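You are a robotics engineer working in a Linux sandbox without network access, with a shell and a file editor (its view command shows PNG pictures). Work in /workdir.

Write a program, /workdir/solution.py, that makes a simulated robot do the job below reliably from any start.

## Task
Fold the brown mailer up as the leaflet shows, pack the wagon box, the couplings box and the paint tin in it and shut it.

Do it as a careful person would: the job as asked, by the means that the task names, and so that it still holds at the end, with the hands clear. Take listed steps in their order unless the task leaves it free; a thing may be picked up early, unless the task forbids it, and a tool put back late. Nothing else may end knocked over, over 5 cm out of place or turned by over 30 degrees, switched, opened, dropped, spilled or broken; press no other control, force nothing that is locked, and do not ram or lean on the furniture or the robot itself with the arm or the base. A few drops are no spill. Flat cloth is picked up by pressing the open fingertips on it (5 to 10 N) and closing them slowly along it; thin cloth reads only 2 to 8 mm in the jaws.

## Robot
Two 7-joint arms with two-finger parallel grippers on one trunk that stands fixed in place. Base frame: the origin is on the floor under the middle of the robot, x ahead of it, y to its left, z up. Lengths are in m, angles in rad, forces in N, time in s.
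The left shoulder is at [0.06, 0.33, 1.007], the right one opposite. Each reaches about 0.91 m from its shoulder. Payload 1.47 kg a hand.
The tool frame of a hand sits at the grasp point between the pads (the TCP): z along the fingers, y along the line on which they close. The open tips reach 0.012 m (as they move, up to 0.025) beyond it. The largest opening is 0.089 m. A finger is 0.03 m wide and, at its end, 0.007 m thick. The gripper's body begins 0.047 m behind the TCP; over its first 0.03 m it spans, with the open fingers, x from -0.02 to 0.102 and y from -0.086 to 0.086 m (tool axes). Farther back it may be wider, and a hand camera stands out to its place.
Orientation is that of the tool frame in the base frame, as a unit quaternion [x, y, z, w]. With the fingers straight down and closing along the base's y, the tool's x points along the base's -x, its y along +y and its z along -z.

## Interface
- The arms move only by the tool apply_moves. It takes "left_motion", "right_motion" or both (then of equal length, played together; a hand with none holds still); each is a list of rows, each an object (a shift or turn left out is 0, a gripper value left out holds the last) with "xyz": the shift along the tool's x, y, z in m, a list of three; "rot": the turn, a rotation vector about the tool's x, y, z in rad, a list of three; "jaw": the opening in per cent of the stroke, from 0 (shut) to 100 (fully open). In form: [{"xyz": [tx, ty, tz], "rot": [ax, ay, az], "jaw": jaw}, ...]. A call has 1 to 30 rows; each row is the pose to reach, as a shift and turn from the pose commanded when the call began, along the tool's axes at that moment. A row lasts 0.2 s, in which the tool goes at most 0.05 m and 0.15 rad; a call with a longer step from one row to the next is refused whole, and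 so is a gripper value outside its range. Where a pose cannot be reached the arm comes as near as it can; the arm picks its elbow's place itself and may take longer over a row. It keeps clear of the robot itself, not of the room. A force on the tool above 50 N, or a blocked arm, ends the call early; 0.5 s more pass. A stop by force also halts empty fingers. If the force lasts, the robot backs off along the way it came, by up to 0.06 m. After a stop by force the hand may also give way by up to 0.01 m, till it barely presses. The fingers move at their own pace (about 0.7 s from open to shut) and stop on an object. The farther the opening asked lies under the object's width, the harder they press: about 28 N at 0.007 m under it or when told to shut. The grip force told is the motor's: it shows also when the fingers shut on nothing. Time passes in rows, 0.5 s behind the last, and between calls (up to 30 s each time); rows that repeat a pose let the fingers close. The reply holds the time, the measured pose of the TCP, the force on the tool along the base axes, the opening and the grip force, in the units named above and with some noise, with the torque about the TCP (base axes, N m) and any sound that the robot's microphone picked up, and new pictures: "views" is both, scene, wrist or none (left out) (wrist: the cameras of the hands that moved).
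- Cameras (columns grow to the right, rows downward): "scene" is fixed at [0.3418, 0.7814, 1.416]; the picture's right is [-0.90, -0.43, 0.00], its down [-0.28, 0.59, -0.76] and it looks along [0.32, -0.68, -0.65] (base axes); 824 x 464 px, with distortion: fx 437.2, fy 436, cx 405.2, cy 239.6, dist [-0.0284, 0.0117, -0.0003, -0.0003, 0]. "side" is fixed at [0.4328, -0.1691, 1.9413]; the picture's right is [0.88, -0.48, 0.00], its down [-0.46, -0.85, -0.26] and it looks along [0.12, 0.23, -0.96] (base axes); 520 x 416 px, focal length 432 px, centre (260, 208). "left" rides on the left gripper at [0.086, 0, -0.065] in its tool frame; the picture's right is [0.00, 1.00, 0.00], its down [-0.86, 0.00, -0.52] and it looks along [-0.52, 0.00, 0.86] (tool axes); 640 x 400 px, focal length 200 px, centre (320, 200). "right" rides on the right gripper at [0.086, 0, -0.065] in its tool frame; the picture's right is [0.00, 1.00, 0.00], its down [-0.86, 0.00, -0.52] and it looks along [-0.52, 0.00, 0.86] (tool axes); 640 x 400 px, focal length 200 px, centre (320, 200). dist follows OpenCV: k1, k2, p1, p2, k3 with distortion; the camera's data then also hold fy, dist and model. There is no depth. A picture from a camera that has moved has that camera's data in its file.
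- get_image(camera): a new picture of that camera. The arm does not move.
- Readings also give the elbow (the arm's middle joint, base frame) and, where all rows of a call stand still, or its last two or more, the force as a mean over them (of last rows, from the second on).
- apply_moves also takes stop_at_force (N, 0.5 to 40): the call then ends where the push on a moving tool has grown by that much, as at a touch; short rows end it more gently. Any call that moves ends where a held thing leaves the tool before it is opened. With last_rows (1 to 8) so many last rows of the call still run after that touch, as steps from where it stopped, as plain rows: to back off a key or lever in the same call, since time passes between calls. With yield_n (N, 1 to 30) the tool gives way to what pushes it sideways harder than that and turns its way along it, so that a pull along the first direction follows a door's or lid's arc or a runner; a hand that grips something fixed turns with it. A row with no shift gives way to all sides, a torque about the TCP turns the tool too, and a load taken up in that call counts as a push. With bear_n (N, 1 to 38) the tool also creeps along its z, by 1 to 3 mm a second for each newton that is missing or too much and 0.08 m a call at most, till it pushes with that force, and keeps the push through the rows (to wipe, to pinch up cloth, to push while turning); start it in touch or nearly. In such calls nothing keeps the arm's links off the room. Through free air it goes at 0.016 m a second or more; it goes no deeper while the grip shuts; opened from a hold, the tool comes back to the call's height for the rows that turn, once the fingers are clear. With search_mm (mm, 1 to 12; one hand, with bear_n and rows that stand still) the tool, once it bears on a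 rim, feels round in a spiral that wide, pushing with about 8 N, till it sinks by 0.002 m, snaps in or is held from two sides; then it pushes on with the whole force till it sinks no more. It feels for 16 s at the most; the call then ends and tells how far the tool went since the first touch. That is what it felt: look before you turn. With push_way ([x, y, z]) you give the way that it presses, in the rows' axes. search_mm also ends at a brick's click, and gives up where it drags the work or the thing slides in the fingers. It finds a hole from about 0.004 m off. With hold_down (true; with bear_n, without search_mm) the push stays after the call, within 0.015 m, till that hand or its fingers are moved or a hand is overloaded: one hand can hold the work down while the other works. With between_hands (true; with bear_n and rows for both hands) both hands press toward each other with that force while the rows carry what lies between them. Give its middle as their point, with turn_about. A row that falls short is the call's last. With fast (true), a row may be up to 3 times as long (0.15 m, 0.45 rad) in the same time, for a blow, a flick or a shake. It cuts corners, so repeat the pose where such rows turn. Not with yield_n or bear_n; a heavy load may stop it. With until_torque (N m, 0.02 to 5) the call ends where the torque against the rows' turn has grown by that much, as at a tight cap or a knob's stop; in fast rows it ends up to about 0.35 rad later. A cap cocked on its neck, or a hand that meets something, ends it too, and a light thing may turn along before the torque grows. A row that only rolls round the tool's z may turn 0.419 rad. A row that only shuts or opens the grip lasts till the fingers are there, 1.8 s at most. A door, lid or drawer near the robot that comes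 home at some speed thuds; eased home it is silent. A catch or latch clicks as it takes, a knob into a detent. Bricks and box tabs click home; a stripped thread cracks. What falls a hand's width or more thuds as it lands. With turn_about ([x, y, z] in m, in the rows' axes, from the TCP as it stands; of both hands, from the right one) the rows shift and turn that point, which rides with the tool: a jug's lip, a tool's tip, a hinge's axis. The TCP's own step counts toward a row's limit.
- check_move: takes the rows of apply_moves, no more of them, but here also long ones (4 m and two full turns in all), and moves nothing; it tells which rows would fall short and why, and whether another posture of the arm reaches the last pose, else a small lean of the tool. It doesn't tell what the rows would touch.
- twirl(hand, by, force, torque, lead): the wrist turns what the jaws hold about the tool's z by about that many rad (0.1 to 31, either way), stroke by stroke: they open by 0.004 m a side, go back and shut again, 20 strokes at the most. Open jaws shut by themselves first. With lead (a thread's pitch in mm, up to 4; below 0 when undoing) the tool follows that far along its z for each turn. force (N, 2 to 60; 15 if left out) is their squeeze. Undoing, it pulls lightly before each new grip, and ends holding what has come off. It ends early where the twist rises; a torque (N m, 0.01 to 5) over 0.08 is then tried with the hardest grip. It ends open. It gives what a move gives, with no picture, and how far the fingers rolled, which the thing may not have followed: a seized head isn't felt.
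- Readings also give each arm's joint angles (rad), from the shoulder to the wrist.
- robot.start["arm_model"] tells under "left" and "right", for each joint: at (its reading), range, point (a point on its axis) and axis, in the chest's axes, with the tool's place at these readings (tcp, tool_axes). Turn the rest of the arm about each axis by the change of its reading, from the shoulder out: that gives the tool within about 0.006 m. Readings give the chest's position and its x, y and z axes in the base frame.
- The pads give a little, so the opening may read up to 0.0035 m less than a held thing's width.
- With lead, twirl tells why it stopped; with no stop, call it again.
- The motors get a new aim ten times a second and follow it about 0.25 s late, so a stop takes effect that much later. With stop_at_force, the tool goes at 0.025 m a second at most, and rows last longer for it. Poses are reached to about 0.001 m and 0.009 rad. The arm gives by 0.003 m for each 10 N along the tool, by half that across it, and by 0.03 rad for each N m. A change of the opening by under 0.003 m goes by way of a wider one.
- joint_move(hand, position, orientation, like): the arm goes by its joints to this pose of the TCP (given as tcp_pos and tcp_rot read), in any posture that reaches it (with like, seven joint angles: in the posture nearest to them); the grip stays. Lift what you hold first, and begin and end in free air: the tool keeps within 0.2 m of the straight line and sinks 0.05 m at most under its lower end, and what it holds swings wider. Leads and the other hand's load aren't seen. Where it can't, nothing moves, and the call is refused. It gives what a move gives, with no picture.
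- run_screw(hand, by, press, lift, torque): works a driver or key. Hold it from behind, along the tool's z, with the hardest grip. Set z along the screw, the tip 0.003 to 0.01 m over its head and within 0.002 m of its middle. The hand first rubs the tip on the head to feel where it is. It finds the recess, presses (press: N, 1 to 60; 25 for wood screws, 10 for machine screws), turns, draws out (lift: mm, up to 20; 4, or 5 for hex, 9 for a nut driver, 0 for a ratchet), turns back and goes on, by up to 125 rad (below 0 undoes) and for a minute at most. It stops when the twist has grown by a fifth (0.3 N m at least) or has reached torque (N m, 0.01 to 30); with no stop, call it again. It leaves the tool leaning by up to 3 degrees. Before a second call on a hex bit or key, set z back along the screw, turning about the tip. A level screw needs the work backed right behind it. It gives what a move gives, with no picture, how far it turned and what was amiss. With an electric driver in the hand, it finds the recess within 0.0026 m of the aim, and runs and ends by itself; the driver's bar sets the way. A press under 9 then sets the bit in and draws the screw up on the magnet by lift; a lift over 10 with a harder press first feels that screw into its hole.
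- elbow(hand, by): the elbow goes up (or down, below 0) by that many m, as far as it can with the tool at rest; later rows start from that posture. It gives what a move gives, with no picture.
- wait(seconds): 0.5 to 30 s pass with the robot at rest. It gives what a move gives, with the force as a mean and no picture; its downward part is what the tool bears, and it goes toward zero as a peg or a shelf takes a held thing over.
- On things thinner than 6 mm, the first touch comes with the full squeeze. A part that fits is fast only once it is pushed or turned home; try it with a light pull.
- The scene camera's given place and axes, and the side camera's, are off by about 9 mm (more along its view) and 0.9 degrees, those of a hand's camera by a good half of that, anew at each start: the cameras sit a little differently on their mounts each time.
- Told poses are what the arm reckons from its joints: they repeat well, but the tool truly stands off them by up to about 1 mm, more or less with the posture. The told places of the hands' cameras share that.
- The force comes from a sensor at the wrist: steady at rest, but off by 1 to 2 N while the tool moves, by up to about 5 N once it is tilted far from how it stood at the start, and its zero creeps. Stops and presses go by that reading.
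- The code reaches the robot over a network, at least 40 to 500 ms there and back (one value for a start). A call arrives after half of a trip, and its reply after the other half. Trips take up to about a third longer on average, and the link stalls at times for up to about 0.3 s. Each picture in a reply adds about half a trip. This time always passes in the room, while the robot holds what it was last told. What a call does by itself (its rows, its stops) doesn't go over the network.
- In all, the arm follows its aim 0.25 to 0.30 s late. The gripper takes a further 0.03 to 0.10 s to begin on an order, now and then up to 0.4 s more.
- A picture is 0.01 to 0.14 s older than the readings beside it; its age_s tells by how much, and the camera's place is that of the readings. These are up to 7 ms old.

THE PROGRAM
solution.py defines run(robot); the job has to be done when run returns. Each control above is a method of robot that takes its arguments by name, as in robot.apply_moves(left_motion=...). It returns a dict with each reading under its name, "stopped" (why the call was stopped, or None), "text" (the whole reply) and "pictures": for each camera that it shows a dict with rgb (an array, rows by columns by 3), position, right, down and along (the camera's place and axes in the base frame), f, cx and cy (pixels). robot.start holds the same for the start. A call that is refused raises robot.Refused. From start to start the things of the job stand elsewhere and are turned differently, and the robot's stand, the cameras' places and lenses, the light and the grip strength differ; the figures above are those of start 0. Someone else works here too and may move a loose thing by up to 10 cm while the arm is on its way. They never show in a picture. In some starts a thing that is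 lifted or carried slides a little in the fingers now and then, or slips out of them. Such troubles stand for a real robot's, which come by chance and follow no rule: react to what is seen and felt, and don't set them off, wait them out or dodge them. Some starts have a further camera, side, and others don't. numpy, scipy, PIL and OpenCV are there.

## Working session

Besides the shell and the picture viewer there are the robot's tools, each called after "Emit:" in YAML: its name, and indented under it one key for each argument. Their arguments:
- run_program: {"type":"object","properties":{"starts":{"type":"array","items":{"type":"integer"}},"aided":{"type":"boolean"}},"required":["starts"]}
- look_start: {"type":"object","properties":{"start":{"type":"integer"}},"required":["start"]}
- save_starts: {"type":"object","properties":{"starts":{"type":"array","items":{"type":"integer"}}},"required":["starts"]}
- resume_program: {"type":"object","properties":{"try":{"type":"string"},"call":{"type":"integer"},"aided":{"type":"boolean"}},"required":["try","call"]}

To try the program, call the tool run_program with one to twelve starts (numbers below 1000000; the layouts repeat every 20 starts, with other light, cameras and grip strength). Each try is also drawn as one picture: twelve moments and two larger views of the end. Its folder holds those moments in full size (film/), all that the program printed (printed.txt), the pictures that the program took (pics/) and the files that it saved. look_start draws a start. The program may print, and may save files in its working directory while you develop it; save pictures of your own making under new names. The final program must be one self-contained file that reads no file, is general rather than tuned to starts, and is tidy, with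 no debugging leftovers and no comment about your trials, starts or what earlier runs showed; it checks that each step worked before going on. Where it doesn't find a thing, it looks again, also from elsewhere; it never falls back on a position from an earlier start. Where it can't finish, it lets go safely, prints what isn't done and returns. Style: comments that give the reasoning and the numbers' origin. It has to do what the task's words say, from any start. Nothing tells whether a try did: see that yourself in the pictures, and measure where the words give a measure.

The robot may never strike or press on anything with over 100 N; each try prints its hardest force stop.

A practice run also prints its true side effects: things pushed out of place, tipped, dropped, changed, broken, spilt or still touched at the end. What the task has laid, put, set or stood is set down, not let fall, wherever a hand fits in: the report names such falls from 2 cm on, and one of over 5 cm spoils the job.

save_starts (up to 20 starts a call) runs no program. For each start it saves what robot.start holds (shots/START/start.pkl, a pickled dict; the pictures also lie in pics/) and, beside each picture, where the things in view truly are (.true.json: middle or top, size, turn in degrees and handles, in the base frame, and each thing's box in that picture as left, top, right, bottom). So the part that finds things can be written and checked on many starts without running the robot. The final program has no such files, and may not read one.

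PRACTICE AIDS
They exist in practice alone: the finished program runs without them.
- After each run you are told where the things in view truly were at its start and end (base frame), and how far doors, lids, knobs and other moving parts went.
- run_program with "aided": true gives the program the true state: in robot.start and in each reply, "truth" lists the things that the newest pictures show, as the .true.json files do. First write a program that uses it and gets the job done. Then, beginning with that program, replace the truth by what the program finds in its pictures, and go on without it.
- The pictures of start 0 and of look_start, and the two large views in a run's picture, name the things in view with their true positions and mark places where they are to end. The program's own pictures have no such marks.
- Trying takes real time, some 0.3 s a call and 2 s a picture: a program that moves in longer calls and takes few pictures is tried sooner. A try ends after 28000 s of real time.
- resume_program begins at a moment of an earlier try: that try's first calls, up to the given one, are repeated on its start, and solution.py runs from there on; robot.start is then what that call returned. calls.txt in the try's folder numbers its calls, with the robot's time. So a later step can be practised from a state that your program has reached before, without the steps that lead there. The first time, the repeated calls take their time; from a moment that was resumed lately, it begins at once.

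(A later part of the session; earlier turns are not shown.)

View /workdir/pics/t.png

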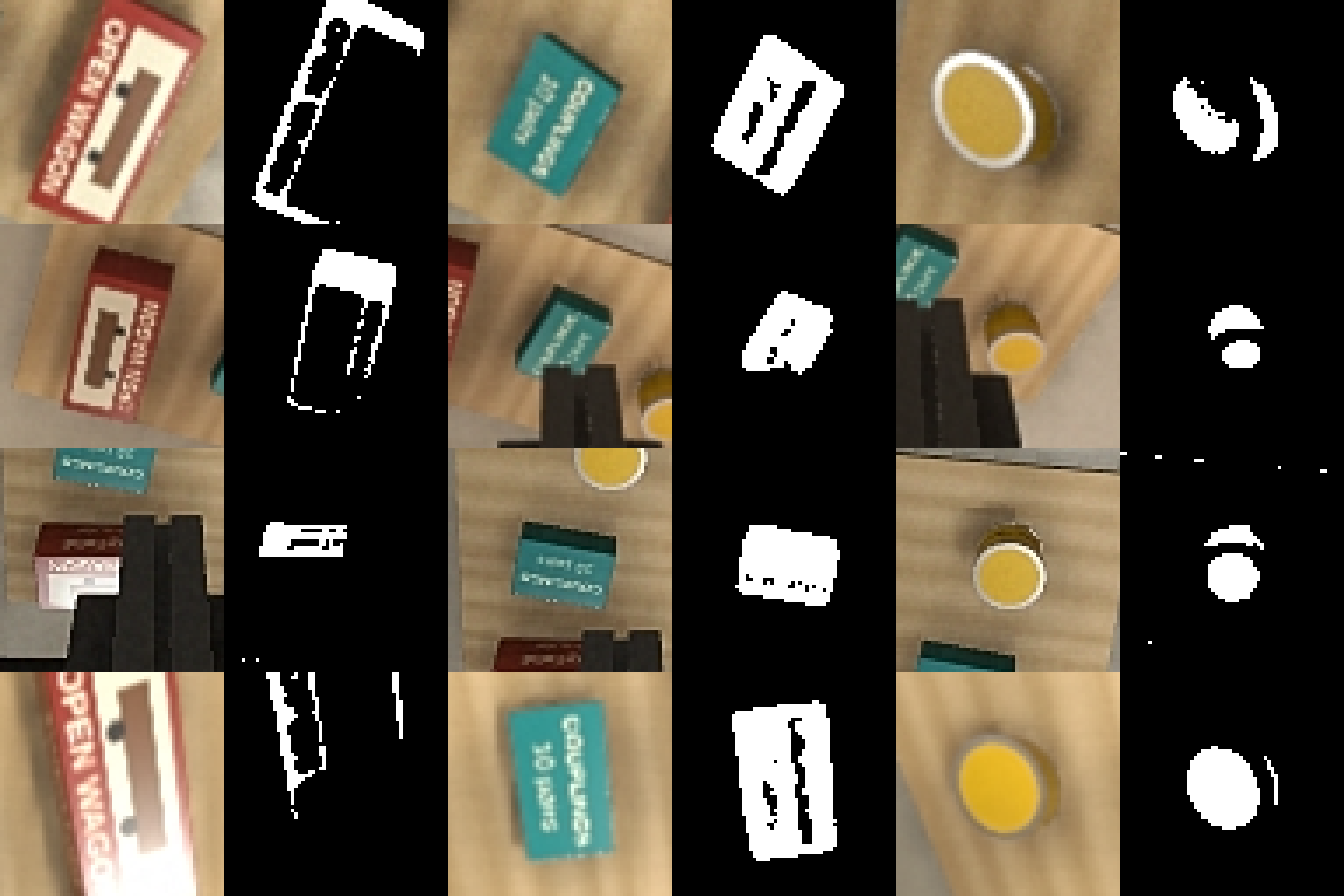

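```bash
cd /workdir && ls && wc -l src/*.py exp.py && cat src/a_geom.py src/b_rig.py
```

```text
__pycache__
c1.py
chk.py
exp.py
geom_avg.py
kin.py
lay2.py
layout.py
lg
lib0.py
lk.py
lq
mk
ortho.py
ov.py
pics
reach.py
runs
shots
show_truth.py
solution.py
src
src_055
start0
tile.py
v1.py
v2.py
v3.py
v4.py
v5.py
vt.py
   77 src/a_geom.py
  152 src/b_rig.py
   84 src/c_shape.py
  193 src/d_sight.py
   50 src/e_place.py
  197 src/f_fold.py
   31 src/g_pack.py
  128 src/h_shut.py
   62 src/y_dev.py
   28 exp.py
 1002 total
import re
from collections import namedtuple

import cv2
import numpy as np
from scipy.spatial.transform import Rotation

HANDS = ("left", "right")
U, V, W = np.eye(3)
OPEN = 89.0  # largest opening of the jaws
CARD = 3.0  # thickness of the card

# A hand's pose: place of the TCP, tool axes as columns, opening of the jaws.
Pose = namedtuple("Pose", "p R w")


class Trouble(Exception):
    """A step did not go as planned."""


def unit(v):
    v = np.asarray(v, float)
    return v / np.linalg.norm(v)


def rot(axis, degrees):
    return Rotation.from_rotvec(unit(axis) * np.radians(degrees)).as_matrix()


def sin(degrees):
    return np.sin(np.radians(degrees))


def cos(degrees):
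    return np.cos(np.radians(degrees))


def wrap(degrees, period=360):
    return (degrees + period / 2) % period - period / 2


def heading(v):
    return np.degrees(np.arctan2(v[1], v[0]))


def tool(camera, lean=0.0, toward=U):
    """Tool axes: fingers down and the camera on the side `camera`, then the
    wrist leant by `lean` degrees toward the level direction `toward`."""
    x = unit(camera)
    return rot(np.cross(W, toward), lean) @ np.stack([x, np.cross(-W, x), -W], 1)


def tip_length(w):
    """How far the tips reach beyond the TCP: the fingers swing on links 55 mm
    long, which gives the data sheet's 12 mm when open and 24.5 mm when shut."""
    return np.sqrt(55 ** 2 - (w / 2 - 9) ** 2) - 29.9


def tip_at(point, R, w=0.0, toward=None):
    """The pose with the middle between the tips at `point`, or, given a
    direction, with the tip of the pad that lies on that side."""
    side = 0 if toward is None else np.sign(R[:, 1] @ toward)
    return Pose(np.asarray(point, float) - R @ [0, side * w / 2, tip_length(w)], R, w)


def shifted(pose, by):
    return Pose(pose.p + by, pose.R, pose.w)


def between(a, b, t):
    turn = Rotation.from_matrix(b.R @ a.R.T).as_rotvec()
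    return Pose(a.p + (b.p - a.p) * t, Rotation.from_rotvec(turn * t).as_matrix() @ a.R, a.w + (b.w - a.w) * t)


def angle_between(a, b):
    return np.degrees(Rotation.from_matrix(b.R @ a.R.T).magnitude())


# How far the arm gives, in mm for each N, away from its shoulder, across that and upward.
# The joints' give adds to the wrist's, and couples the first and the last.
COMPLIANCE = np.array([[0.6, 0, 0.24], [0, 0.7, 0], [0.24, 0, 0.49]])

SHOULDER = {"left": np.array([60, 330, 1007]), "right": np.array([60, -330, 1007])}
SIDE = {"left": -1, "right": 1}
OTHER = {"left": "right", "right": "left"}


class Rig:
    """Moves the two hands. Poses are in mm in the work frame, which is set on the mailer."""

    def __init__(self, robot):
        self.robot = robot
        self.reading = robot.start
        self.origin, self.axes = np.zeros(3), np.eye(3)
        self.told = {hand: self.sensed_in_base(hand) for hand in HANDS}
        self.pressing = set()
        self.problem = None

    def to_base(self, pose):
        return Pose(self.origin + self.axes @ pose.p, self.axes @ pose.R, pose.w)

    def from_base(self, pose):
        return Pose(self.axes.T @ (pose.p - self.origin), self.axes.T @ pose.R, pose.w)

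    def sensed_in_base(self, hand):
        return Pose(np.array(self.reading[hand + "_tcp_pos"]) * 1000,
                    Rotation.from_quat(self.reading[hand + "_tcp_rot"]).as_matrix(),
                    float(np.clip(self.reading[hand + "_gripper_width"] * 1000, 0, OPEN)))

    def sensed(self, hand):
        return self.from_base(self.sensed_in_base(hand))

    def aim(self, hand):
        return self.from_base(self.told[hand])

    def shoulder(self, hand):
        return self.axes.T @ (SHOULDER[hand] - self.origin)

    def force(self, hand):
        return self.axes.T @ np.array(self.reading[hand + "_force"])

    def settle(self, hand):
        """Count further moves from where the hand is; right only while it bears on nothing."""
        self.told[hand] = self.sensed_in_base(hand)._replace(w=self.told[hand].w)

    def move(self, left=None, right=None, step=45.0, carrying=False, **options):
        """Take the hands through their poses in step with each other, `step` mm and at most
        8 degrees a row (the limits are 50 mm and 8.6 degrees). False if the robot stopped."""
        ways = {hand: [way] if isinstance(way, Pose) else list(way)
                for hand, way in zip(HANDS, (left, right)) if way is not None}
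        for hand in self.pressing:  # without rows an arm would ease off
            ways.setdefault(hand, [self.aim(hand)])
        last = {hand: self.aim(hand) for hand in ways}
        rows, retries = [], 0
        for i in range(max(len(way) for way in ways.values())):
            goal = {hand: way[min(i, len(way) - 1)] for hand, way in ways.items()}
            count = max(max(np.linalg.norm(goal[h].p - last[h].p) / step, angle_between(last[h], goal[h]) / 8)
                        for h in ways)
            count = max(1, int(np.ceil(count - 1e-6)))
            rows += [{h: between(last[h], goal[h], k / count) for h in ways} for k in range(1, count + 1)]
            last = goal
        while rows:
            part, rows = rows[:30], rows[30:]
            motions = {}
            for hand in ways:
                p, R, _ = self.aim(hand)
                motions[hand + "_motion"] = [
                    {"xyz": list(R.T @ (row[hand].p - p) / 1000),
                     "rot": list(Rotation.from_matrix(R.T @ row[hand].R).as_rotvec()),
                     "jaw": float(np.clip(row[hand].w / OPEN * 100, 0, 100))} for row in part]
            self.reading = self.robot.apply_moves(**motions, **options)
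            heard(self.reading)
            for hand in ways:
                self.told[hand] = self.to_base(part[-1][hand])
            stop = self.reading["stopped"]
            if stop:
                for hand in ways:
                    self.settle(hand)
                self.problem = stop
                # Card that slides out from between the fingers is reported like a dropped load.
                row = re.search(r"row (\d+)", stop)
                if carrying or "left the tool" not in stop or not row or retries == 3:
                    return False
                log('RESUME', stop)
                retries += 1
                rest = part[max(int(row.group(1)) - 2, 0):] + rows
                rows = [{h: between(self.aim(h), rest[0][h], 0.5)._replace(w=rest[0][h].w) for h in ways}] + rest
                continue
            for hand in ways:
                # No push asked for here bends the arm this far.
                if np.linalg.norm(self.sensed(hand).p - self.aim(hand).p) > (26 if hand in self.pressing else 15):
                    self.settle(hand)
                    self.problem = "the %s hand fell short" % hand
                    log('SHORT', hand, self.sensed(hand).p, 'for', part[-1][hand].p, self.reading[hand + '_joint angles'], self.force('left'), self.force('right'))
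                    return False
        return True

    def go(self, left=None, right=None, **options):
        """A move that must not be stopped."""
        if not self.move(left, right, **options):
            raise Trouble(self.problem)

    def ready(self, **poses):
        """Through free air to poses with the fingers about down, in the arms' plain posture: elbow
        up, wrist straight. Left to itself an arm drifts into postures with a joint at its end."""
        near = {}
        for hand, pose in poses.items():
            p, R, _ = self.to_base(pose)
            sign = SIDE[hand]
            out = heading(p - SHOULDER[hand])
            like = np.array([sign * np.radians(out), 0, 0, 2, 0, 1.2, -sign * np.radians(wrap(heading(R[:, 0]) - out))])
            joints = self.reading[hand + "_joint angles"]
            off = np.abs(joints - like)
            if max(off[0], off[2], off[4], off[6] / 3.4) < 0.6 and joints[5] > 0.2:
                near[hand] = pose._replace(w=self.aim(hand).w)
                continue
            self.reading = self.robot.joint_move(hand=hand, position=list(p / 1000), like=list(like),
                                                 orientation=list(Rotation.from_matrix(R).as_quat()))
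            self.settle(hand)
            if self.reading["stopped"]:
                raise Trouble(self.reading["stopped"])
        if near:
            self.go(**near)
        for hand in near:
            self.settle(hand)

    def give(self, hand, point, force):
        """How far beyond `point` the hand must aim to push there with `force`."""
        ahead = unit((point - self.shoulder(hand)) * [1, 1, 0])
        basis = np.stack([ahead, np.cross(W, ahead), W], 1)
        return basis @ COMPLIANCE @ basis.T @ force

    def press(self, hand, touch, force):
        """Hold the card with the finger tips, which meet it at the pose `touch`."""
        self.go(**{hand: shifted(touch, 6 * W)})
        self.settle(hand)
        zero = self.force(hand)
        self.pressing.add(hand)
        # Straight down at first, or the tips would skid before they bite.
        full = self.give(hand, touch.p, force)
        self.go(**{hand: [shifted(touch, full * [0.2, 0.2, 0.4]), shifted(touch, full)]}, step=7)
        missing = force + self.force(hand) - zero
        if np.linalg.norm(missing) > 3:
            self.go(**{hand: shifted(self.aim(hand), np.clip(self.give(hand, touch.p, missing), -5, 5))})

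    def unpress(self, hand, then=()):
        self.pressing.discard(hand)
        self.go(**{hand: [shifted(self.sensed(hand), 12 * W), *then]})
```

```bash
cd /workdir && cat src/c_shape.py src/d_sight.py
```

```text
# ---------------------------------------------------------------------------------------------
# The mailer's shape. Its frame stands on the table under the middle of the base, with u to the
# right and v toward the lid. Sizes are those of the flat blank, from crease to crease.

Panel = namedtuple("Panel", "parent hinge axis outline")


def cut_blank():
    def box(u0, u1, v0, v1):
        return [(u0, v0), (u1, v0), (u1, v1), (u0, v1)]

    corner = [(57.4 + 20 * cos(a), 263 + 20 * sin(a)) for a in (0, 30, 60, 90)]
    tuck = [(77.4, 227.1)] + corner
    ear = [(90, 59.5), (139, 59.5), (142.8, 63), (142.8, 100.3), (117, 114.3), (90, 116.2)]
    wing = [(82, 120.5), (100, 126), (112.5, 137.3), (126, 153.3), (134.3, 168), (134.3, 203.2), (82, 221.7)]
    panels = {"base": Panel(None, 0 * U, U, box(-93.2, 93.2, -56.5, 56.5)),
              "front": Panel("base", -56.5 * V, -U, box(-90, 90, -117.8, -56.5)),
              "back": Panel("base", 56.5 * V, U, box(-90, 90, 56.5, 117.5)),
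              "lid": Panel("back", 117.5 * V, U, box(-82, 82, 117.5, 227.1)),
              "tuck": Panel("lid", 227.1 * V, U, tuck + [(-u, v) for u, v in tuck[::-1]])}
    for side, s in SIDE.items():
        for name, parent, hinge, outline in (
                ("front ear", "front", 90, [(u, -v) for u, v in ear]),
                ("back ear", "back", 90, ear),
                ("outer", "base", 93.2, box(93.2, 154.2, -58, 58)),
                ("top", side + " outer", 154.2, box(154.2, 161.3, -54, 54)),
                ("inner", side + " top", 161.3, [(161.3, -54), (221, -51), (221, 51), (161.3, 54)]),
                ("wing", "lid", 82, wing)):
            panels[side + " " + name] = Panel(parent, s * hinge * U, -s * V, [(s * u, v) for u, v in outline])
    return {name: panel._replace(outline=np.array([(u, v, CARD / 2) for u, v in panel.outline]))
            for name, panel in panels.items()}


PANELS = cut_blank()
PLACE = ("x", "y", "yaw")


def flat_state(x, y, z, yaw):
    """A state gives the frame's place and each crease's fold in degrees. The lid's and the tuck's
    are counted from lying back on the table, since that is what the hands need to know."""
    return dict({name: 0.0 for name in PANELS}, x=x, y=y, z=z, yaw=yaw)


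def folded(state):
    """For each panel the turn and shift that take it from the flat blank into the base frame."""
    def turned(axis, degrees):
        return cv2.Rodrigues(axis * np.radians(degrees))[0]

    placed = {None: (turned(W, state["yaw"]), np.array([state["x"], state["y"], state["z"]]))}
    for name, panel in PANELS.items():
        R, t = placed[panel.parent]
        fold = turned(panel.axis, state[name] - (state[panel.parent] if name in ("lid", "tuck") else 0))
        hinge = panel.hinge + CARD / 2 * W
        placed[name] = R @ fold, R @ (hinge - fold @ hinge) + t
    return [placed[name] for name in PANELS]


def outlines(state):
    return [panel.outline @ R.T + t for panel, (R, t) in zip(PANELS.values(), folded(state))]


def rim_samples(spacing=7):
    """Points along all panels' edges, clear of the corners: panel number, place and edge direction."""
    samples = []
    for i, panel in enumerate(PANELS.values()):
        for a, b in zip(panel.outline, np.roll(panel.outline, -1, 0)):
            length = np.linalg.norm(b - a)
            count = int(round(length / spacing))
            samples += [(i, a + (b - a) * (k + 0.5) / count, (b - a) / length) for k in range(count)]
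    # The model leaves out the thumb notch and the four tabs.
    plain = [(i, p, way) for i, p, way in samples
             if not (p[1] < -117 and abs(p[0]) < 13 or abs(p[0]) > 220 and 17 < abs(p[1]) < 43)]
    return [np.array(column) for column in zip(*plain)]


RIM_PANEL, RIM_POINT, RIM_WAY = rim_samples()


def rim(state):
    """The samples in the base frame: places, edge directions and the panels' normals."""
    R, t = (np.array(column)[RIM_PANEL] for column in zip(*folded(state)))
    return np.einsum("nij,nj->ni", R, RIM_POINT) + t, np.einsum("nij,nj->ni", R, RIM_WAY), R[:, :, 2]


# ---------------------------------------------------------------------------------------------
# Seeing. The mailer is found by fitting the outline of its model to where the pictures show card.

CARD_RED = 0.34  # log(red / blue) of the brown card over that of the grey table, in any light


class View:
    """One picture. `mount` corrects the told camera: a shift in mm and a turn in degrees, in its own axes."""

    def __init__(self, name, picture, table_height, mount=np.zeros(6)):
        self.name, self.picture = name, picture
        self.mount(mount)
        rgb = picture["rgb"].astype(np.float32) + 6  # keeps the grain of black parts out of the ratios
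        self.size = np.array(rgb.shape[1::-1])
        red, green = np.log(rgb[..., 0] / rgb[..., 2]), np.log(rgb[..., 0] / rgb[..., 1])
        # White balance on the table: the least red of the large, lit surfaces in the work area.
        area = np.stack(np.meshgrid(np.arange(250, 900, 8), np.arange(-400, 600, 8), table_height), -1).reshape(-1, 3)
        pixels = self.project(area)
        column, row = pixels[self.shows(pixels)].astype(int).T
        lit = rgb[row, column].min(1) > 70
        if lit.sum() < 50:
            row, column = np.nonzero(rgb.min(2) > min(70, np.median(rgb.min(2)) - 1))
        else:
            row, column = row[lit], column[lit]
        grey = np.percentile(red[row, column], 30)
        plain = abs(red[row, column] - grey) < 0.03
        self.red, self.green = red - grey, green - np.median(green[row, column][plain])
        self.light = rgb.mean(2) / np.median(rgb[row, column][plain].mean(1))
        self.card = np.clip(self.red / CARD_RED, 0, 1)
        # Brown has 0.4 of that step between red and green too; red and yellow things have not.
        brown = (abs(self.green - 0.42 * self.red) < 0.12) & (self.red < 2.5 * CARD_RED)
        self.votes = cv2.resize(np.clip(4 * self.card * brown - 2.2, -1, 1), None, fx=0.5, fy=0.5, interpolation=cv2.INTER_AREA)

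    def mount(self, correction):
        told = np.stack([self.picture[axis] for axis in ("right", "down", "along")], 1)
        self.position = np.array(self.picture["position"]) * 1000 + told @ correction[:3]
        self.axes = told @ cv2.Rodrigues(np.radians(correction[3:]))[0]

    def project(self, points):
        picture = self.picture
        local = (points - self.position) @ self.axes
        x, y = np.clip(local[:, :2] / np.maximum(local[:, 2:], 1), -3, 3).T
        if "dist" in picture:
            k1, k2, p1, p2, k3 = picture["dist"]
            r = np.minimum(x * x + y * y, 2)
            radial = 1 + k1 * r + k2 * r ** 2 + k3 * r ** 3
            x, y = x * radial + 2 * p1 * x * y + p2 * (r + 2 * x * x), y * radial + p1 * (r + 2 * y * y) + 2 * p2 * x * y
        return np.stack([picture["cx"] - 0.5 + picture["f"] * x, picture["cy"] - 0.5 + picture.get("fy", picture["f"]) * y], 1)

    def shows(self, pixels, margin=1):
        return ((pixels >= margin) & (pixels < self.size - margin)).all(-1)

    def cover(self, polygons, scale):
        """A mask of the convex polygons (base frame), at `scale` times the picture's size."""
        mask = np.zeros((self.size[::-1] * scale).round().astype(int), np.uint8)
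        pixels = np.int32(((self.project(np.vstack(polygons)) + 0.5) * scale - 0.5) * 16)
        start = 0
        for polygon in polygons:
            cv2.fillConvexPoly(mask, pixels[start:start + len(polygon)], 1, cv2.LINE_8, 4)
            start += len(polygon)
        return mask

    def edges(self, state, reach):
        """Look across the model's outline, `reach` pixels either way, for the step from card to
        table. Gives the samples on the outline, the face of the card that bounds it, the outward
        normals, and the pixels of the steps (NaN where there is none)."""
        points, ways, faces = rim(state)
        pixels = self.project(points)
        along = self.project(points + ways) - pixels
        normal = along[:, ::-1] * [1, -1] / (np.linalg.norm(along, axis=1)[:, None] + 1e-9)
        mask = self.cover(outlines(state), 1)

        def bare(sign):
            probes = pixels[:, None] + sign * normal[:, None] * np.array([2, 3.5, 5])[:, None]
            column, row = np.clip(probes.round().astype(int), 0, self.size - 1).T
            return self.shows(probes).all(1) & ~mask[row, column].any(0)

        ahead, behind = bare(1), bare(-1)
        # A panel seen edge-on has too little width to show its colour.
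        index = np.nonzero((ahead != behind) & (np.linalg.norm(along, axis=1) > 0.15))[0]
        if not len(index):
            return index, np.zeros(0), np.zeros((0, 2)), np.zeros((0, 2))
        normal, pixels = normal[index] * np.where(ahead[index], 1, -1)[:, None], pixels[index]
        face = np.sign(((self.project(points[index] + faces[index]) - pixels) * normal).sum(1))
        steps = np.arange(-reach - 3.5, reach + 3.6, 0.5)
        lines = np.float32(pixels[:, None] + steps[:, None] * normal[:, None])
        profile = cv2.remap(self.card, lines[..., 0], lines[..., 1], cv2.INTER_LINEAR, borderMode=cv2.BORDER_REPLICATE)
        windows = np.lib.stride_tricks.sliding_window_view(profile, 15, 1)
        fall = windows[..., 1:7].mean(2) - windows[..., 8:14].mean(2)
        best = np.argmax(fall - 0.15 * abs(steps[7:-7]) / reach, 1)
        window = windows[np.arange(len(index)), best]
        inside, outside = window[:, :4].mean(1), window[:, -4:].mean(1)
        share = np.clip((window[:, 3:12] - outside[:, None]) / (inside - outside + 1e-6)[:, None], 0, 1)
        offset = steps[7:-7][best] + 0.5 * share.sum(1) - 2.25
        offset[(inside < 0.7) | (inside - outside < 0.35)] = np.nan
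        return index, face, normal, pixels + offset[:, None] * normal


def support(views, state):
    """How well the model covers card and nothing else."""
    polygons = outlines(state)
    return sum(float(view.votes[view.cover(polygons, 0.5) > 0].sum()) for view in views)


def scan(views, state, **spans):
    """The best state on a grid round this one; each span is (half width, step). Where the
    pictures don't tell, as for a flap seen against other card, a small cost keeps it as it is."""
    grid = np.meshgrid(*[np.arange(-half, half + 1e-6, step) for half, step in spans.values()])
    changes = np.stack([axis.ravel() for axis in grid], 1)
    states = [dict(state, **{name: state[name] + by for name, by in zip(spans, change)}) for change in changes]
    return states[np.argmax([support(views, s) - 0.2 * np.linalg.norm(change) for s, change in zip(states, changes)])]


def fit_mailer(views, guesses, free, span=36):
    """Fit the place and the `free` creases, from each guess. Gives the best state and the share
    of its outline that the pictures bear out."""
    fits = []
    for state in guesses:
        for half, step, turn, fold in ((span, 12, span // 3, 60), (12, 4, 6, 30)):
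            state = scan(views, state, x=(half, step), y=(half, step), yaw=(turn, 6))
            for name in free:
                state = scan(views, state, **{name: (fold, fold / 10)})
        state, fitting = refine(views, state, PLACE + tuple(free))
        fits.append((state, fitting))
    return max(fits, key=lambda fit: support(views, fit[0]))


def refine(views, state, free, mounts=None):
    """Least squares on the outline's distances. With `mounts`, those cameras' corrections are
    fitted as well, in place. Gives the state and the share of the outline that fits."""
    cameras = list(mounts or ())
    guess = np.array([state[name] for name in free] + [value for name in cameras for value in mounts[name]])
    # Weak pulls toward the guess hold what the pictures don't show; the mounts' are the data sheet's.
    doubt = np.array([30 if name in PLACE else 10 for name in free] + [5, 5, 5, 0.5, 0.5, 0.5] * len(cameras))

    def apply(values):
        for i, name in enumerate(cameras):
            mounts[name] = values[len(free) + 6 * i:][:6]
        for view in views:
            if view.name in cameras:
                view.mount(mounts[view.name])
        return dict(state, **dict(zip(free, values)))

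    def misses(values, found):
        points, _, faces = rim(apply(values))
        return np.concatenate([((view.project(points[index] + faces[index] * face[:, None] * CARD / 2) - step) * normal).sum(1)
                               for view, (index, face, normal, step) in zip(views, found)])

    values = guess.copy()
    for reach in (10, 10, 7, 5, 3, 3, 3):
        found = [view.edges(apply(values), reach) for view in views]
        miss = misses(values, found)
        seen = np.isfinite(miss)
        slopes = np.stack([(misses(values + 0.01 * e, found) - miss)[seen] / 0.01 for e in np.eye(len(values))], 1)
        change = np.zeros(len(values))
        for _ in range(6):
            weight = 1 / (1 + ((miss[seen] + slopes @ change) / (reach / 4)) ** 2)
            change = -np.linalg.solve(slopes.T * weight @ slopes + np.diag(4 / doubt ** 2),
                                      slopes.T * weight @ miss[seen] + 4 * (values - guess) / doubt ** 2)
        values = values + change
    miss = misses(values, found)
    DEBUG.update(miss=miss, found=found)
    return apply(values), float(np.sum(abs(np.nan_to_num(miss, nan=9)) < 1.3) / max(len(miss), 50))


def find_blank(views, height):
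    """The flat blank anywhere on the table, by matching its shape to a map seen from above."""
    cell, corner, half = 5, np.array([-150, -750]), 64
    x, y = np.meshgrid(np.arange(300), np.arange(340))
    points = np.stack([x * cell + corner[0], y * cell + corner[1], 0 * x + height + CARD], -1).reshape(-1, 3)
    card, count = np.zeros(len(points)), np.full(len(points), 0.5)
    for view in views:
        pixels = view.project(points)
        seen = view.shows(pixels, 2)
        column, row = (pixels[seen] / 2).astype(int).T
        card[seen] += view.votes[row, column]
        count[seen] += 1
    card = np.float32(card / count).reshape(x.shape)
    best = []
    for yaw in range(0, 360, 5):
        shape = np.zeros((2 * half + 1,) * 2, np.uint8)
        for outline in outlines(flat_state(0, 0, 0, yaw)):
            cv2.fillConvexPoly(shape, np.int32((outline[:, :2] / cell + half) * 16), 1, cv2.LINE_8, 4)
        border = cv2.dilate(shape, cv2.getStructuringElement(cv2.MORPH_ELLIPSE, (15, 15))) - shape
        _, score, _, at = cv2.minMaxLoc(cv2.matchTemplate(card, np.float32(shape / shape.sum() - border / border.sum()), cv2.TM_CCORR))
        best.append((score, *((np.array(at) + half) * cell + corner), yaw))
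    score, x, y, yaw = max(best)
    return flat_state(float(x), float(y), height, float(wrap(yaw))), score


DEBUG = {}
```

```bash
cd /workdir && cat src/e_place.py src/f_fold.py
```

```text
# Places on the flat blank where a finger tip has 25 mm of card all round it.
PRESS_POINTS = [np.array([u * side, v, 0.0]) for side in (-1, 1)
                for u, v in ((190, 0), (124, 0), (55, 0), (55, -87), (55, 87), (55, 172), (35, 253))]
MIDDLE = np.array([0, 60, 0])  # of the flat blank


def slide_blank(rig, place, yaw, table_edge):
    """Slide the flat blank toward `place` and `yaw` (base frame) under the tips of both hands,
    as far as they can go in one stroke. Pad grips card better than card grips the table."""
    turn = wrap(yaw - heading(rig.axes[:, 0]))
    shift = rig.axes.T @ (place + rot(W, yaw) @ MIDDLE - rig.origin) - MIDDLE

    def carried(point, share):
        return MIDDLE + rot(W, turn * share) @ (point - MIDDLE) + shift * share

    def reach(hand, point):
        return np.linalg.norm((point - rig.shoulder(hand))[:2])

    def margin(left, right):
        """Room to spare, in mm: the hands apart and not crossed, over the table, and in reach."""
        apart = rig.axes @ (left - right)
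        return min(np.linalg.norm(apart) - 190, apart[1] - 100,
                   *[min((rig.origin + rig.axes @ point)[0] - table_edge, reach(hand, point) - 240, 780 - reach(hand, point))
                     for hand, point in zip(HANDS, (left, right))])

    for share in (1, 0.7, 0.5, 0.35, 0.2):
        room, points = max(((min(margin(carried(a, share * t), carried(b, share * t)) for t in (0, 0.5, 1)), (a, b))
                            for a in PRESS_POINTS for b in PRESS_POINTS), key=lambda choice: choice[0])
        if room > 0 and abs(turn * share) < 60:
            break
    else:
        raise Trouble("the blank lies out of reach")
    log('slide', share, turn, shift, points, room)
    touch = {}
    for hand, point in zip(HANDS, points):
        inward = unit((rig.shoulder(hand) - point) * [1, 1, 0])
        lean = np.interp(max(reach(hand, point), reach(hand, carried(point, share))), (600, 800), (0, 32))
        touch[hand] = tip_at(point + (CARD + 15 * sin(lean)) * W, tool(-inward, lean, inward))
    rig.ready(**{hand: shifted(touch[hand], 150 * W) for hand in HANDS})
    rig.go(*[[shifted(touch[hand], z * W) for z in (150, 60, 6)] for hand in HANDS])
    for hand in HANDS:
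        rig.settle(hand)
    rig.go(*[shifted(touch[hand], rig.give(hand, touch[hand].p, -8 * W)) for hand in HANDS], step=6); say(rig, 'on blank')
    ways = [[shifted(rig.aim(hand), carried(point, share * t) - point) for t in (0.25, 0.5, 0.75, 1)]
            for hand, point in zip(HANDS, points)]
    rig.go(*ways, step=25); say(rig, 'slid')
    rig.go(*[[shifted(way[-1], z * W) for z in (10, 150)] for way in ways])
    rig.origin, rig.axes = rig.origin + rig.axes @ carried(np.zeros(3), share), rot(W, turn * share) @ rig.axes


def parked(hand, R, w=0.0):
    return tip_at((SIDE[hand] * 260, -20, 220), R, w)


def ready(rig, **cameras):
    """Bring hands to their waiting places beside the mailer, each with its camera on the given side."""
    rig.ready(**{hand: parked(hand, tool(camera)) for hand, camera in cameras.items()})


def leave(rig, hand, by):
    """Draw back along the fingers and go to the waiting place; the jaws stay as they are."""
    pose = rig.aim(hand)
    if hand in rig.pressing:
        rig.pressing.discard(hand)
        pose = shifted(rig.sensed(hand)._replace(w=pose.w), 8 * W)
    rig.go(**{hand: [pose, backed(pose, by), parked(hand, pose.R, pose.w)]})


def backed(pose, by):
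    return shifted(pose, -by * pose.R[:, 2])


def on_arc(hinge, out, angle, radius, behind=0.0):
    """A point of a flap that lay along `out` and is folded up by `angle`, or `behind` its mid plane."""
    return (np.asarray(hinge, float) + CARD / 2 * W + radius * (out * cos(angle) + W * sin(angle))
            + behind * (out * sin(angle) - W * cos(angle)))


def front_wall(rig):
    hinge = np.array([52, -56.5, 0])

    def pad(point, lean, w=42):
        return tip_at(point, tool(-U, lean, -V), w, -V)

    holder = tip_at((34, 18, CARD), tool(U, 30, -U))
    holder = shifted(holder, 15 * sin(30) * W)
    ready(rig, left=U, right=-U)
    rig.go([backed(holder, 150), backed(holder, 25)], [pad(hinge - 69 * V + 120 * W + 150 * U, 7), pad(hinge - 69 * V + 8 * W, 7)])
    rig.press("left", holder, -25 * W - 6 * V); say(rig, 'held')

    def pushing(angle, lean, along, across):
        edge = on_arc(hinge, -V, angle, 61, CARD / 2)
        force = along * (V * cos(angle) - W * sin(angle)) + across * (V * sin(angle) + W * cos(angle))
        return pad(edge + rig.give("right", edge, force), lean)

    rig.go(right=[pad(hinge - 68 * V, 7), pad(hinge - 64 * V - 0.5 * W, 7), pushing(0, 7, 4, -4), pushing(0, 7, 14, -6)], step=3)
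    say(rig, 'pushed')
    for part in (((3, 7, 14, 1), (7, 9, 14, 2.5), (12, 13, 14, 3.7)), ((18, 17, 14, 3.7), (25, 22, 14, 3.7))):
        rig.go(right=[pushing(*a) for a in part], step=7); say(rig, part[-1][0])
    rig.go(right=[pad(on_arc(hinge, -V, 20, 72), 30), pad(hinge - 72 * V + 3.5 * W, 40)]); say(rig, 'off')
    rig.go(right=[pad(hinge - 56 * V + 3.5 * W, 40)] + [pad(on_arc(hinge, -V, a, r, 1.5), 40) for a, r in ((15, 53), (30, 50), (45, 48))], step=8); say(rig, 'in')
    way = [pad(on_arc(hinge, -V, a, 48, 1.5), 38, w) for a, w in ((60, 42), (75, 42), (90, 35), (105, 28), (120, 20), (137, 14))]
    rig.go(right=way + way[-1:] * 2, step=12); say(rig, 'over')
    rig.go(right=[pad(on_arc(hinge, -V, a, 52, 1.5), 35, 14) for a in (120, 105, 90, 70)] + [pad((52, -110, 110), 30, 14)], step=20)
    leave(rig, "right", 30)
    leave(rig, "left", 150); say(rig, 'front')


def back_wall(rig):
    hinge = np.array([38, 56.5, 0])

    def pad(point, lean, w=OPEN):
        return tip_at(point, tool(U, lean, V), w, V)

    holder = tip_at((128, -12, CARD), tool(V, 48, U))
    ready(rig, left=U, right=V)
    rig.go([pad(hinge + 234 * V + 60 * W, 3.5), pad(hinge + 234 * V + 8 * W, 3.5)], [backed(holder, 80), backed(holder, 25)])
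    rig.press("right", holder, -22 * W + 2 * V); say(rig, 'held')
    rig.go(left=[pad(hinge + v * V + z * W, 3.5) for v, z in ((233, 0), (228, -0.5), (224, -2), (220, -3))], step=3)
    say(rig, 'pushed')
    rig.go(left=[pad(on_arc(hinge, V, a, r, 1.5), lean) for a, r, lean in ((1, 220, 4), (3, 220, 6), (8, 220, 9), (14, 219, 12), (21, 216, 15), (28, 212, 15))], step=15); say(rig, 28)
    rig.go(left=[pad(on_arc(hinge, V, a, r, 1.5), 15) for a, r in ((21, 217), (12, 222), (8, 234), (1, 234))]); say(rig, 'off')
    for part in (((1, 218, 15), (8, 215, 17), (15, 213, 20), (25, 210, 22)), ((40, 206, 25), (55, 205, 25), (72, 205, 25), (90, 205, 25))):
        rig.go(left=[pad(on_arc(hinge, V, a, r, 0.5), lean) for a, r, lean in part], step=15 if part[0][0] < 5 else 30); say(rig, part[-1][0])
    way = [pad(on_arc(hinge, V, a, 200, 1.5), lean) for a, lean in ((105, 20), (120, 15), (134, 10), (148, 5))]
    rig.go(left=way + way[-1:] * 10, step=30); say(rig, 'over')
    way = [pad(on_arc(hinge, V, a, 200, 1.5), 5) for a in (125, 105, 88)] + [tip_at(on_arc(hinge, V, 78, 197), tool(U), OPEN)]
    rig.go(left=way + [backed(way[-1], 45), tip_at((-200, 50, 260), tool(U), OPEN)])
    leave(rig, "right", 100); say(rig, 'back')


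def hold_base(rig, hand, u=45, lean=20):
    """Hold the base down from the hand's own side."""
    out = SIDE[hand] * U
    holder = tip_at(u * out + (CARD + 15 * sin(lean)) * W, tool(out, lean, out))
    rig.go(**{hand: [backed(holder, 150), backed(holder, 25)]})
    rig.press(hand, holder, -20 * W)


def ear(rig, hand, end):
    """`end` is -1 for the front ear and 1 for the back one."""
    side = SIDE[hand]
    toward = unit([side, -0.27 if end < 0 else 0, 0])
    R = tool(side * np.cross(W, toward), 50, toward)
    straight = tool(V, 50, side * U)

    def tip(u, v, z=25, R=R):
        return tip_at((side * u, end * v, z), R)

    rig.go(**{hand: [tip(190, 95, 85, straight), tip(124, 94, 28, straight)]})
    rig.go(**{hand: [tip(122, 80, R=straight), tip(125, 58, R=straight), tip(115, 40), tip(95, 20), tip(75, 17)] + [tip(60, 29)] * 8}, step=14)
    say(rig, 'ear')
    rig.go(**{hand: [tip(75, 19), tip(100, 19, 30), tip(125, 25, 45), tip(190, 40, 95)]}, step=25); say(rig, 'off')


def ear_grip(angle, w):
    """The right hand on the right back ear, the back wall standing at `angle`."""
    turn = rot(U, angle - 90)
    return tip_at([90, 56.5, CARD / 2] + turn @ [0, -29, 33], turn @ tool(-V, 25, -V), w)


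def lid_back(rig, angle):
    ready(rig, left=-U, right=-V)
    start = ear_grip(angle, 44)
    rig.go(right=[shifted(backed(start, 70), 60 * U - 20 * V), backed(start, 50), start]); say(rig, 'at ear')
    rig.go(right=[start._replace(w=0)] * 2); say(rig, 'grip'); log(rig.sensed('right').w)
    rig.pressing.add("right")
    pull = [ear_grip(a, 0) for a in np.linspace(angle, 90, 5)]
    rig.go(right=pull + [shifted(pull[-1], rig.give("right", pull[-1].p, -8 * W))], step=6); say(rig, 'pulled')

    def tuck(lid, direction, w):
        crease = on_arc([-20, 56.5, 61], V, lid, 109.6)
        return tip_at(crease + 22 * (V * cos(direction) + W * sin(direction)), tool(-U, 90 - direction, V), w)

    start = tuck(97, 97, 60)
    rig.go(left=[shifted(backed(start, 50), -120 * U), backed(start, 50), start]); say(rig, 'before')
    rig.go(left=[tuck(97, 97, 0)] * 2)
    rig.go(left=[tuck(*p, 0) for p in ((80, 88), (65, 80), (50, 80), (35, 80), (35, 80))], step=20); say(rig, 'lid back')
    rig.go(left=[tuck(*p, 0) for p in ((50, 80), (63, 80))] + [tuck(63, 80, 60)] * 2, step=20); say(rig, 'off')
    leave(rig, "left", 50)
    rig.go(right=pull[:0:-1], step=6)
    rig.pressing.discard("right")
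    rig.go(right=[pull[1]._replace(w=44)] * 2)
    leave(rig, "right", 70); say(rig, 'released')


def on_ears(rig, hand, w, z):
    out = SIDE[hand] * U
    return tip_at(96 * out + 3 * V + z * W, tool(out), w)


def side_axes(hand, lean, tilt=0):
    return rot(np.cross(W, SIDE[hand] * U), lean) @ tool(V if hand == "left" else -V, tilt, -V)


def side_pad(hand, u, z, lean, w=OPEN, tilt=0):
    out = SIDE[hand] * U
    return tip_at(u * out + z * W - tilt / 5 * V, side_axes(hand, lean, tilt), w, out)


def curl_side(rig, hand):
    def way(*points):
        return {hand: [side_pad(hand, *p) for p in points]}

    rig.go(**way((231, 40, 3.5), (231, 8, 3.5)))
    rig.go(**way((230, 0, 3.5), (224, -0.5, 3.5), (219, -2, 3.5), (213, -3, 3.5)), step=3); say(rig, 'pushed')
    rig.go(**way((213, 0, 4), (213, 6, 8), (212, 14, 15), (210, 22, 22), (207, 30, 30), (203, 38, 35), (198, 46, 38), (191, 55, 40)), step=10)
    rig.go(**way((178, 72, 40), (162, 87, 40), (140, 100, 40), (118, 107, 40)), step=15); say(rig, 'curl')
    rig.go(**way((160, 95, 40), (200, 70, 40), (240, 55, 40))); say(rig, 'off')


def side_wall(rig, hand, first):
    out = SIDE[hand] * U
    hinge = 93.2 * out

    def pad(u, z, lean, w, tilt):
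        return side_pad(hand, u, z, lean, w, tilt if hand == "left" else tilt / 3)

    def upper(angle, radius, lean, w):
        return tip_at(on_arc(hinge, out, angle, radius), side_axes(hand, lean), w, -out)

    holder = OTHER[hand]
    if first:
        rig.unpress(holder, [tip_at(-50 * out + 85 * W, tool(-out, 15, -out)), on_ears(rig, holder, OPEN, 90), on_ears(rig, holder, OPEN, 72)])
        rig.settle(holder)
        rig.pressing.add(holder)
        rig.go(**{holder: on_ears(rig, holder, OPEN, 60)}, step=4); say(rig, 'on ears')
    rig.go(**{hand: [upper(*p) for p in ((25, 170, 42, 0), (2, 143, 42, 0))]})
    rig.go(**{hand: [upper(*p) for p in ((3, 124, 42, 0), (15, 122, 42, 0), (30, 118, 45, 0), (45, 112, 48, 0), (60, 104, 50, 0), (75, 98, 50, 20))]}, step=18); say(rig, 'raise')
    if first:
        for w, z in ((80, 56.5), (70, 53), (60, 50)):
            rig.go(**{holder: on_ears(rig, holder, w, z)}); say(rig, 'upright')
    rig.go(**{hand: [upper(*p) for p in ((90, 95, 50, 40), (102, 94, 50, 55))] + [pad(96, 42, 50, 60, 10)]}, step=14); say(rig, 'up')
    rig.go(**{hand: [pad(*p) for p in ((95.5, 37, 35, 58, 18), (95.5, 34, 22, 54, 18), (95.5, 28, 10, 48, 18))]}, step=5); say(rig, 'mid')
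    rig.go(**{hand: [pad(*p) for p in ((95.5, 22, 3, 42, 17), (95.5, 16, 0, 36, 15), (95.5, 13, 0, 28, 15), (95.5, 12, 0, 20, 15), (95.5, 12, 0, 14, 15))]}, step=5); say(rig, 'low')
    shut = pad(95, 13, 0, 10, 15)._replace(w=0)
    rig.go(**{hand: [shut] * 4}); say(rig, 'pinch'); log(rig.sensed(hand).w)
    rig.go(**{hand: [shut._replace(w=30)] * 3}); say(rig, 'open')
    top = tip_at(88 * out - 5 * V + 68 * W, side_axes(hand, 0, 15))
    rig.go(**{hand: [backed(shut._replace(w=30), 70)] * 2 + [backed(top, 14)] * 2})
    rig.go(**{hand: [top, shifted(top, rig.give(hand, top.p, -22 * W))]}, step=3); say(rig, 'seat')
    rig.go(**{hand: backed(top, 30)})
    leave(rig, hand, 30); say(rig, 'away')
```

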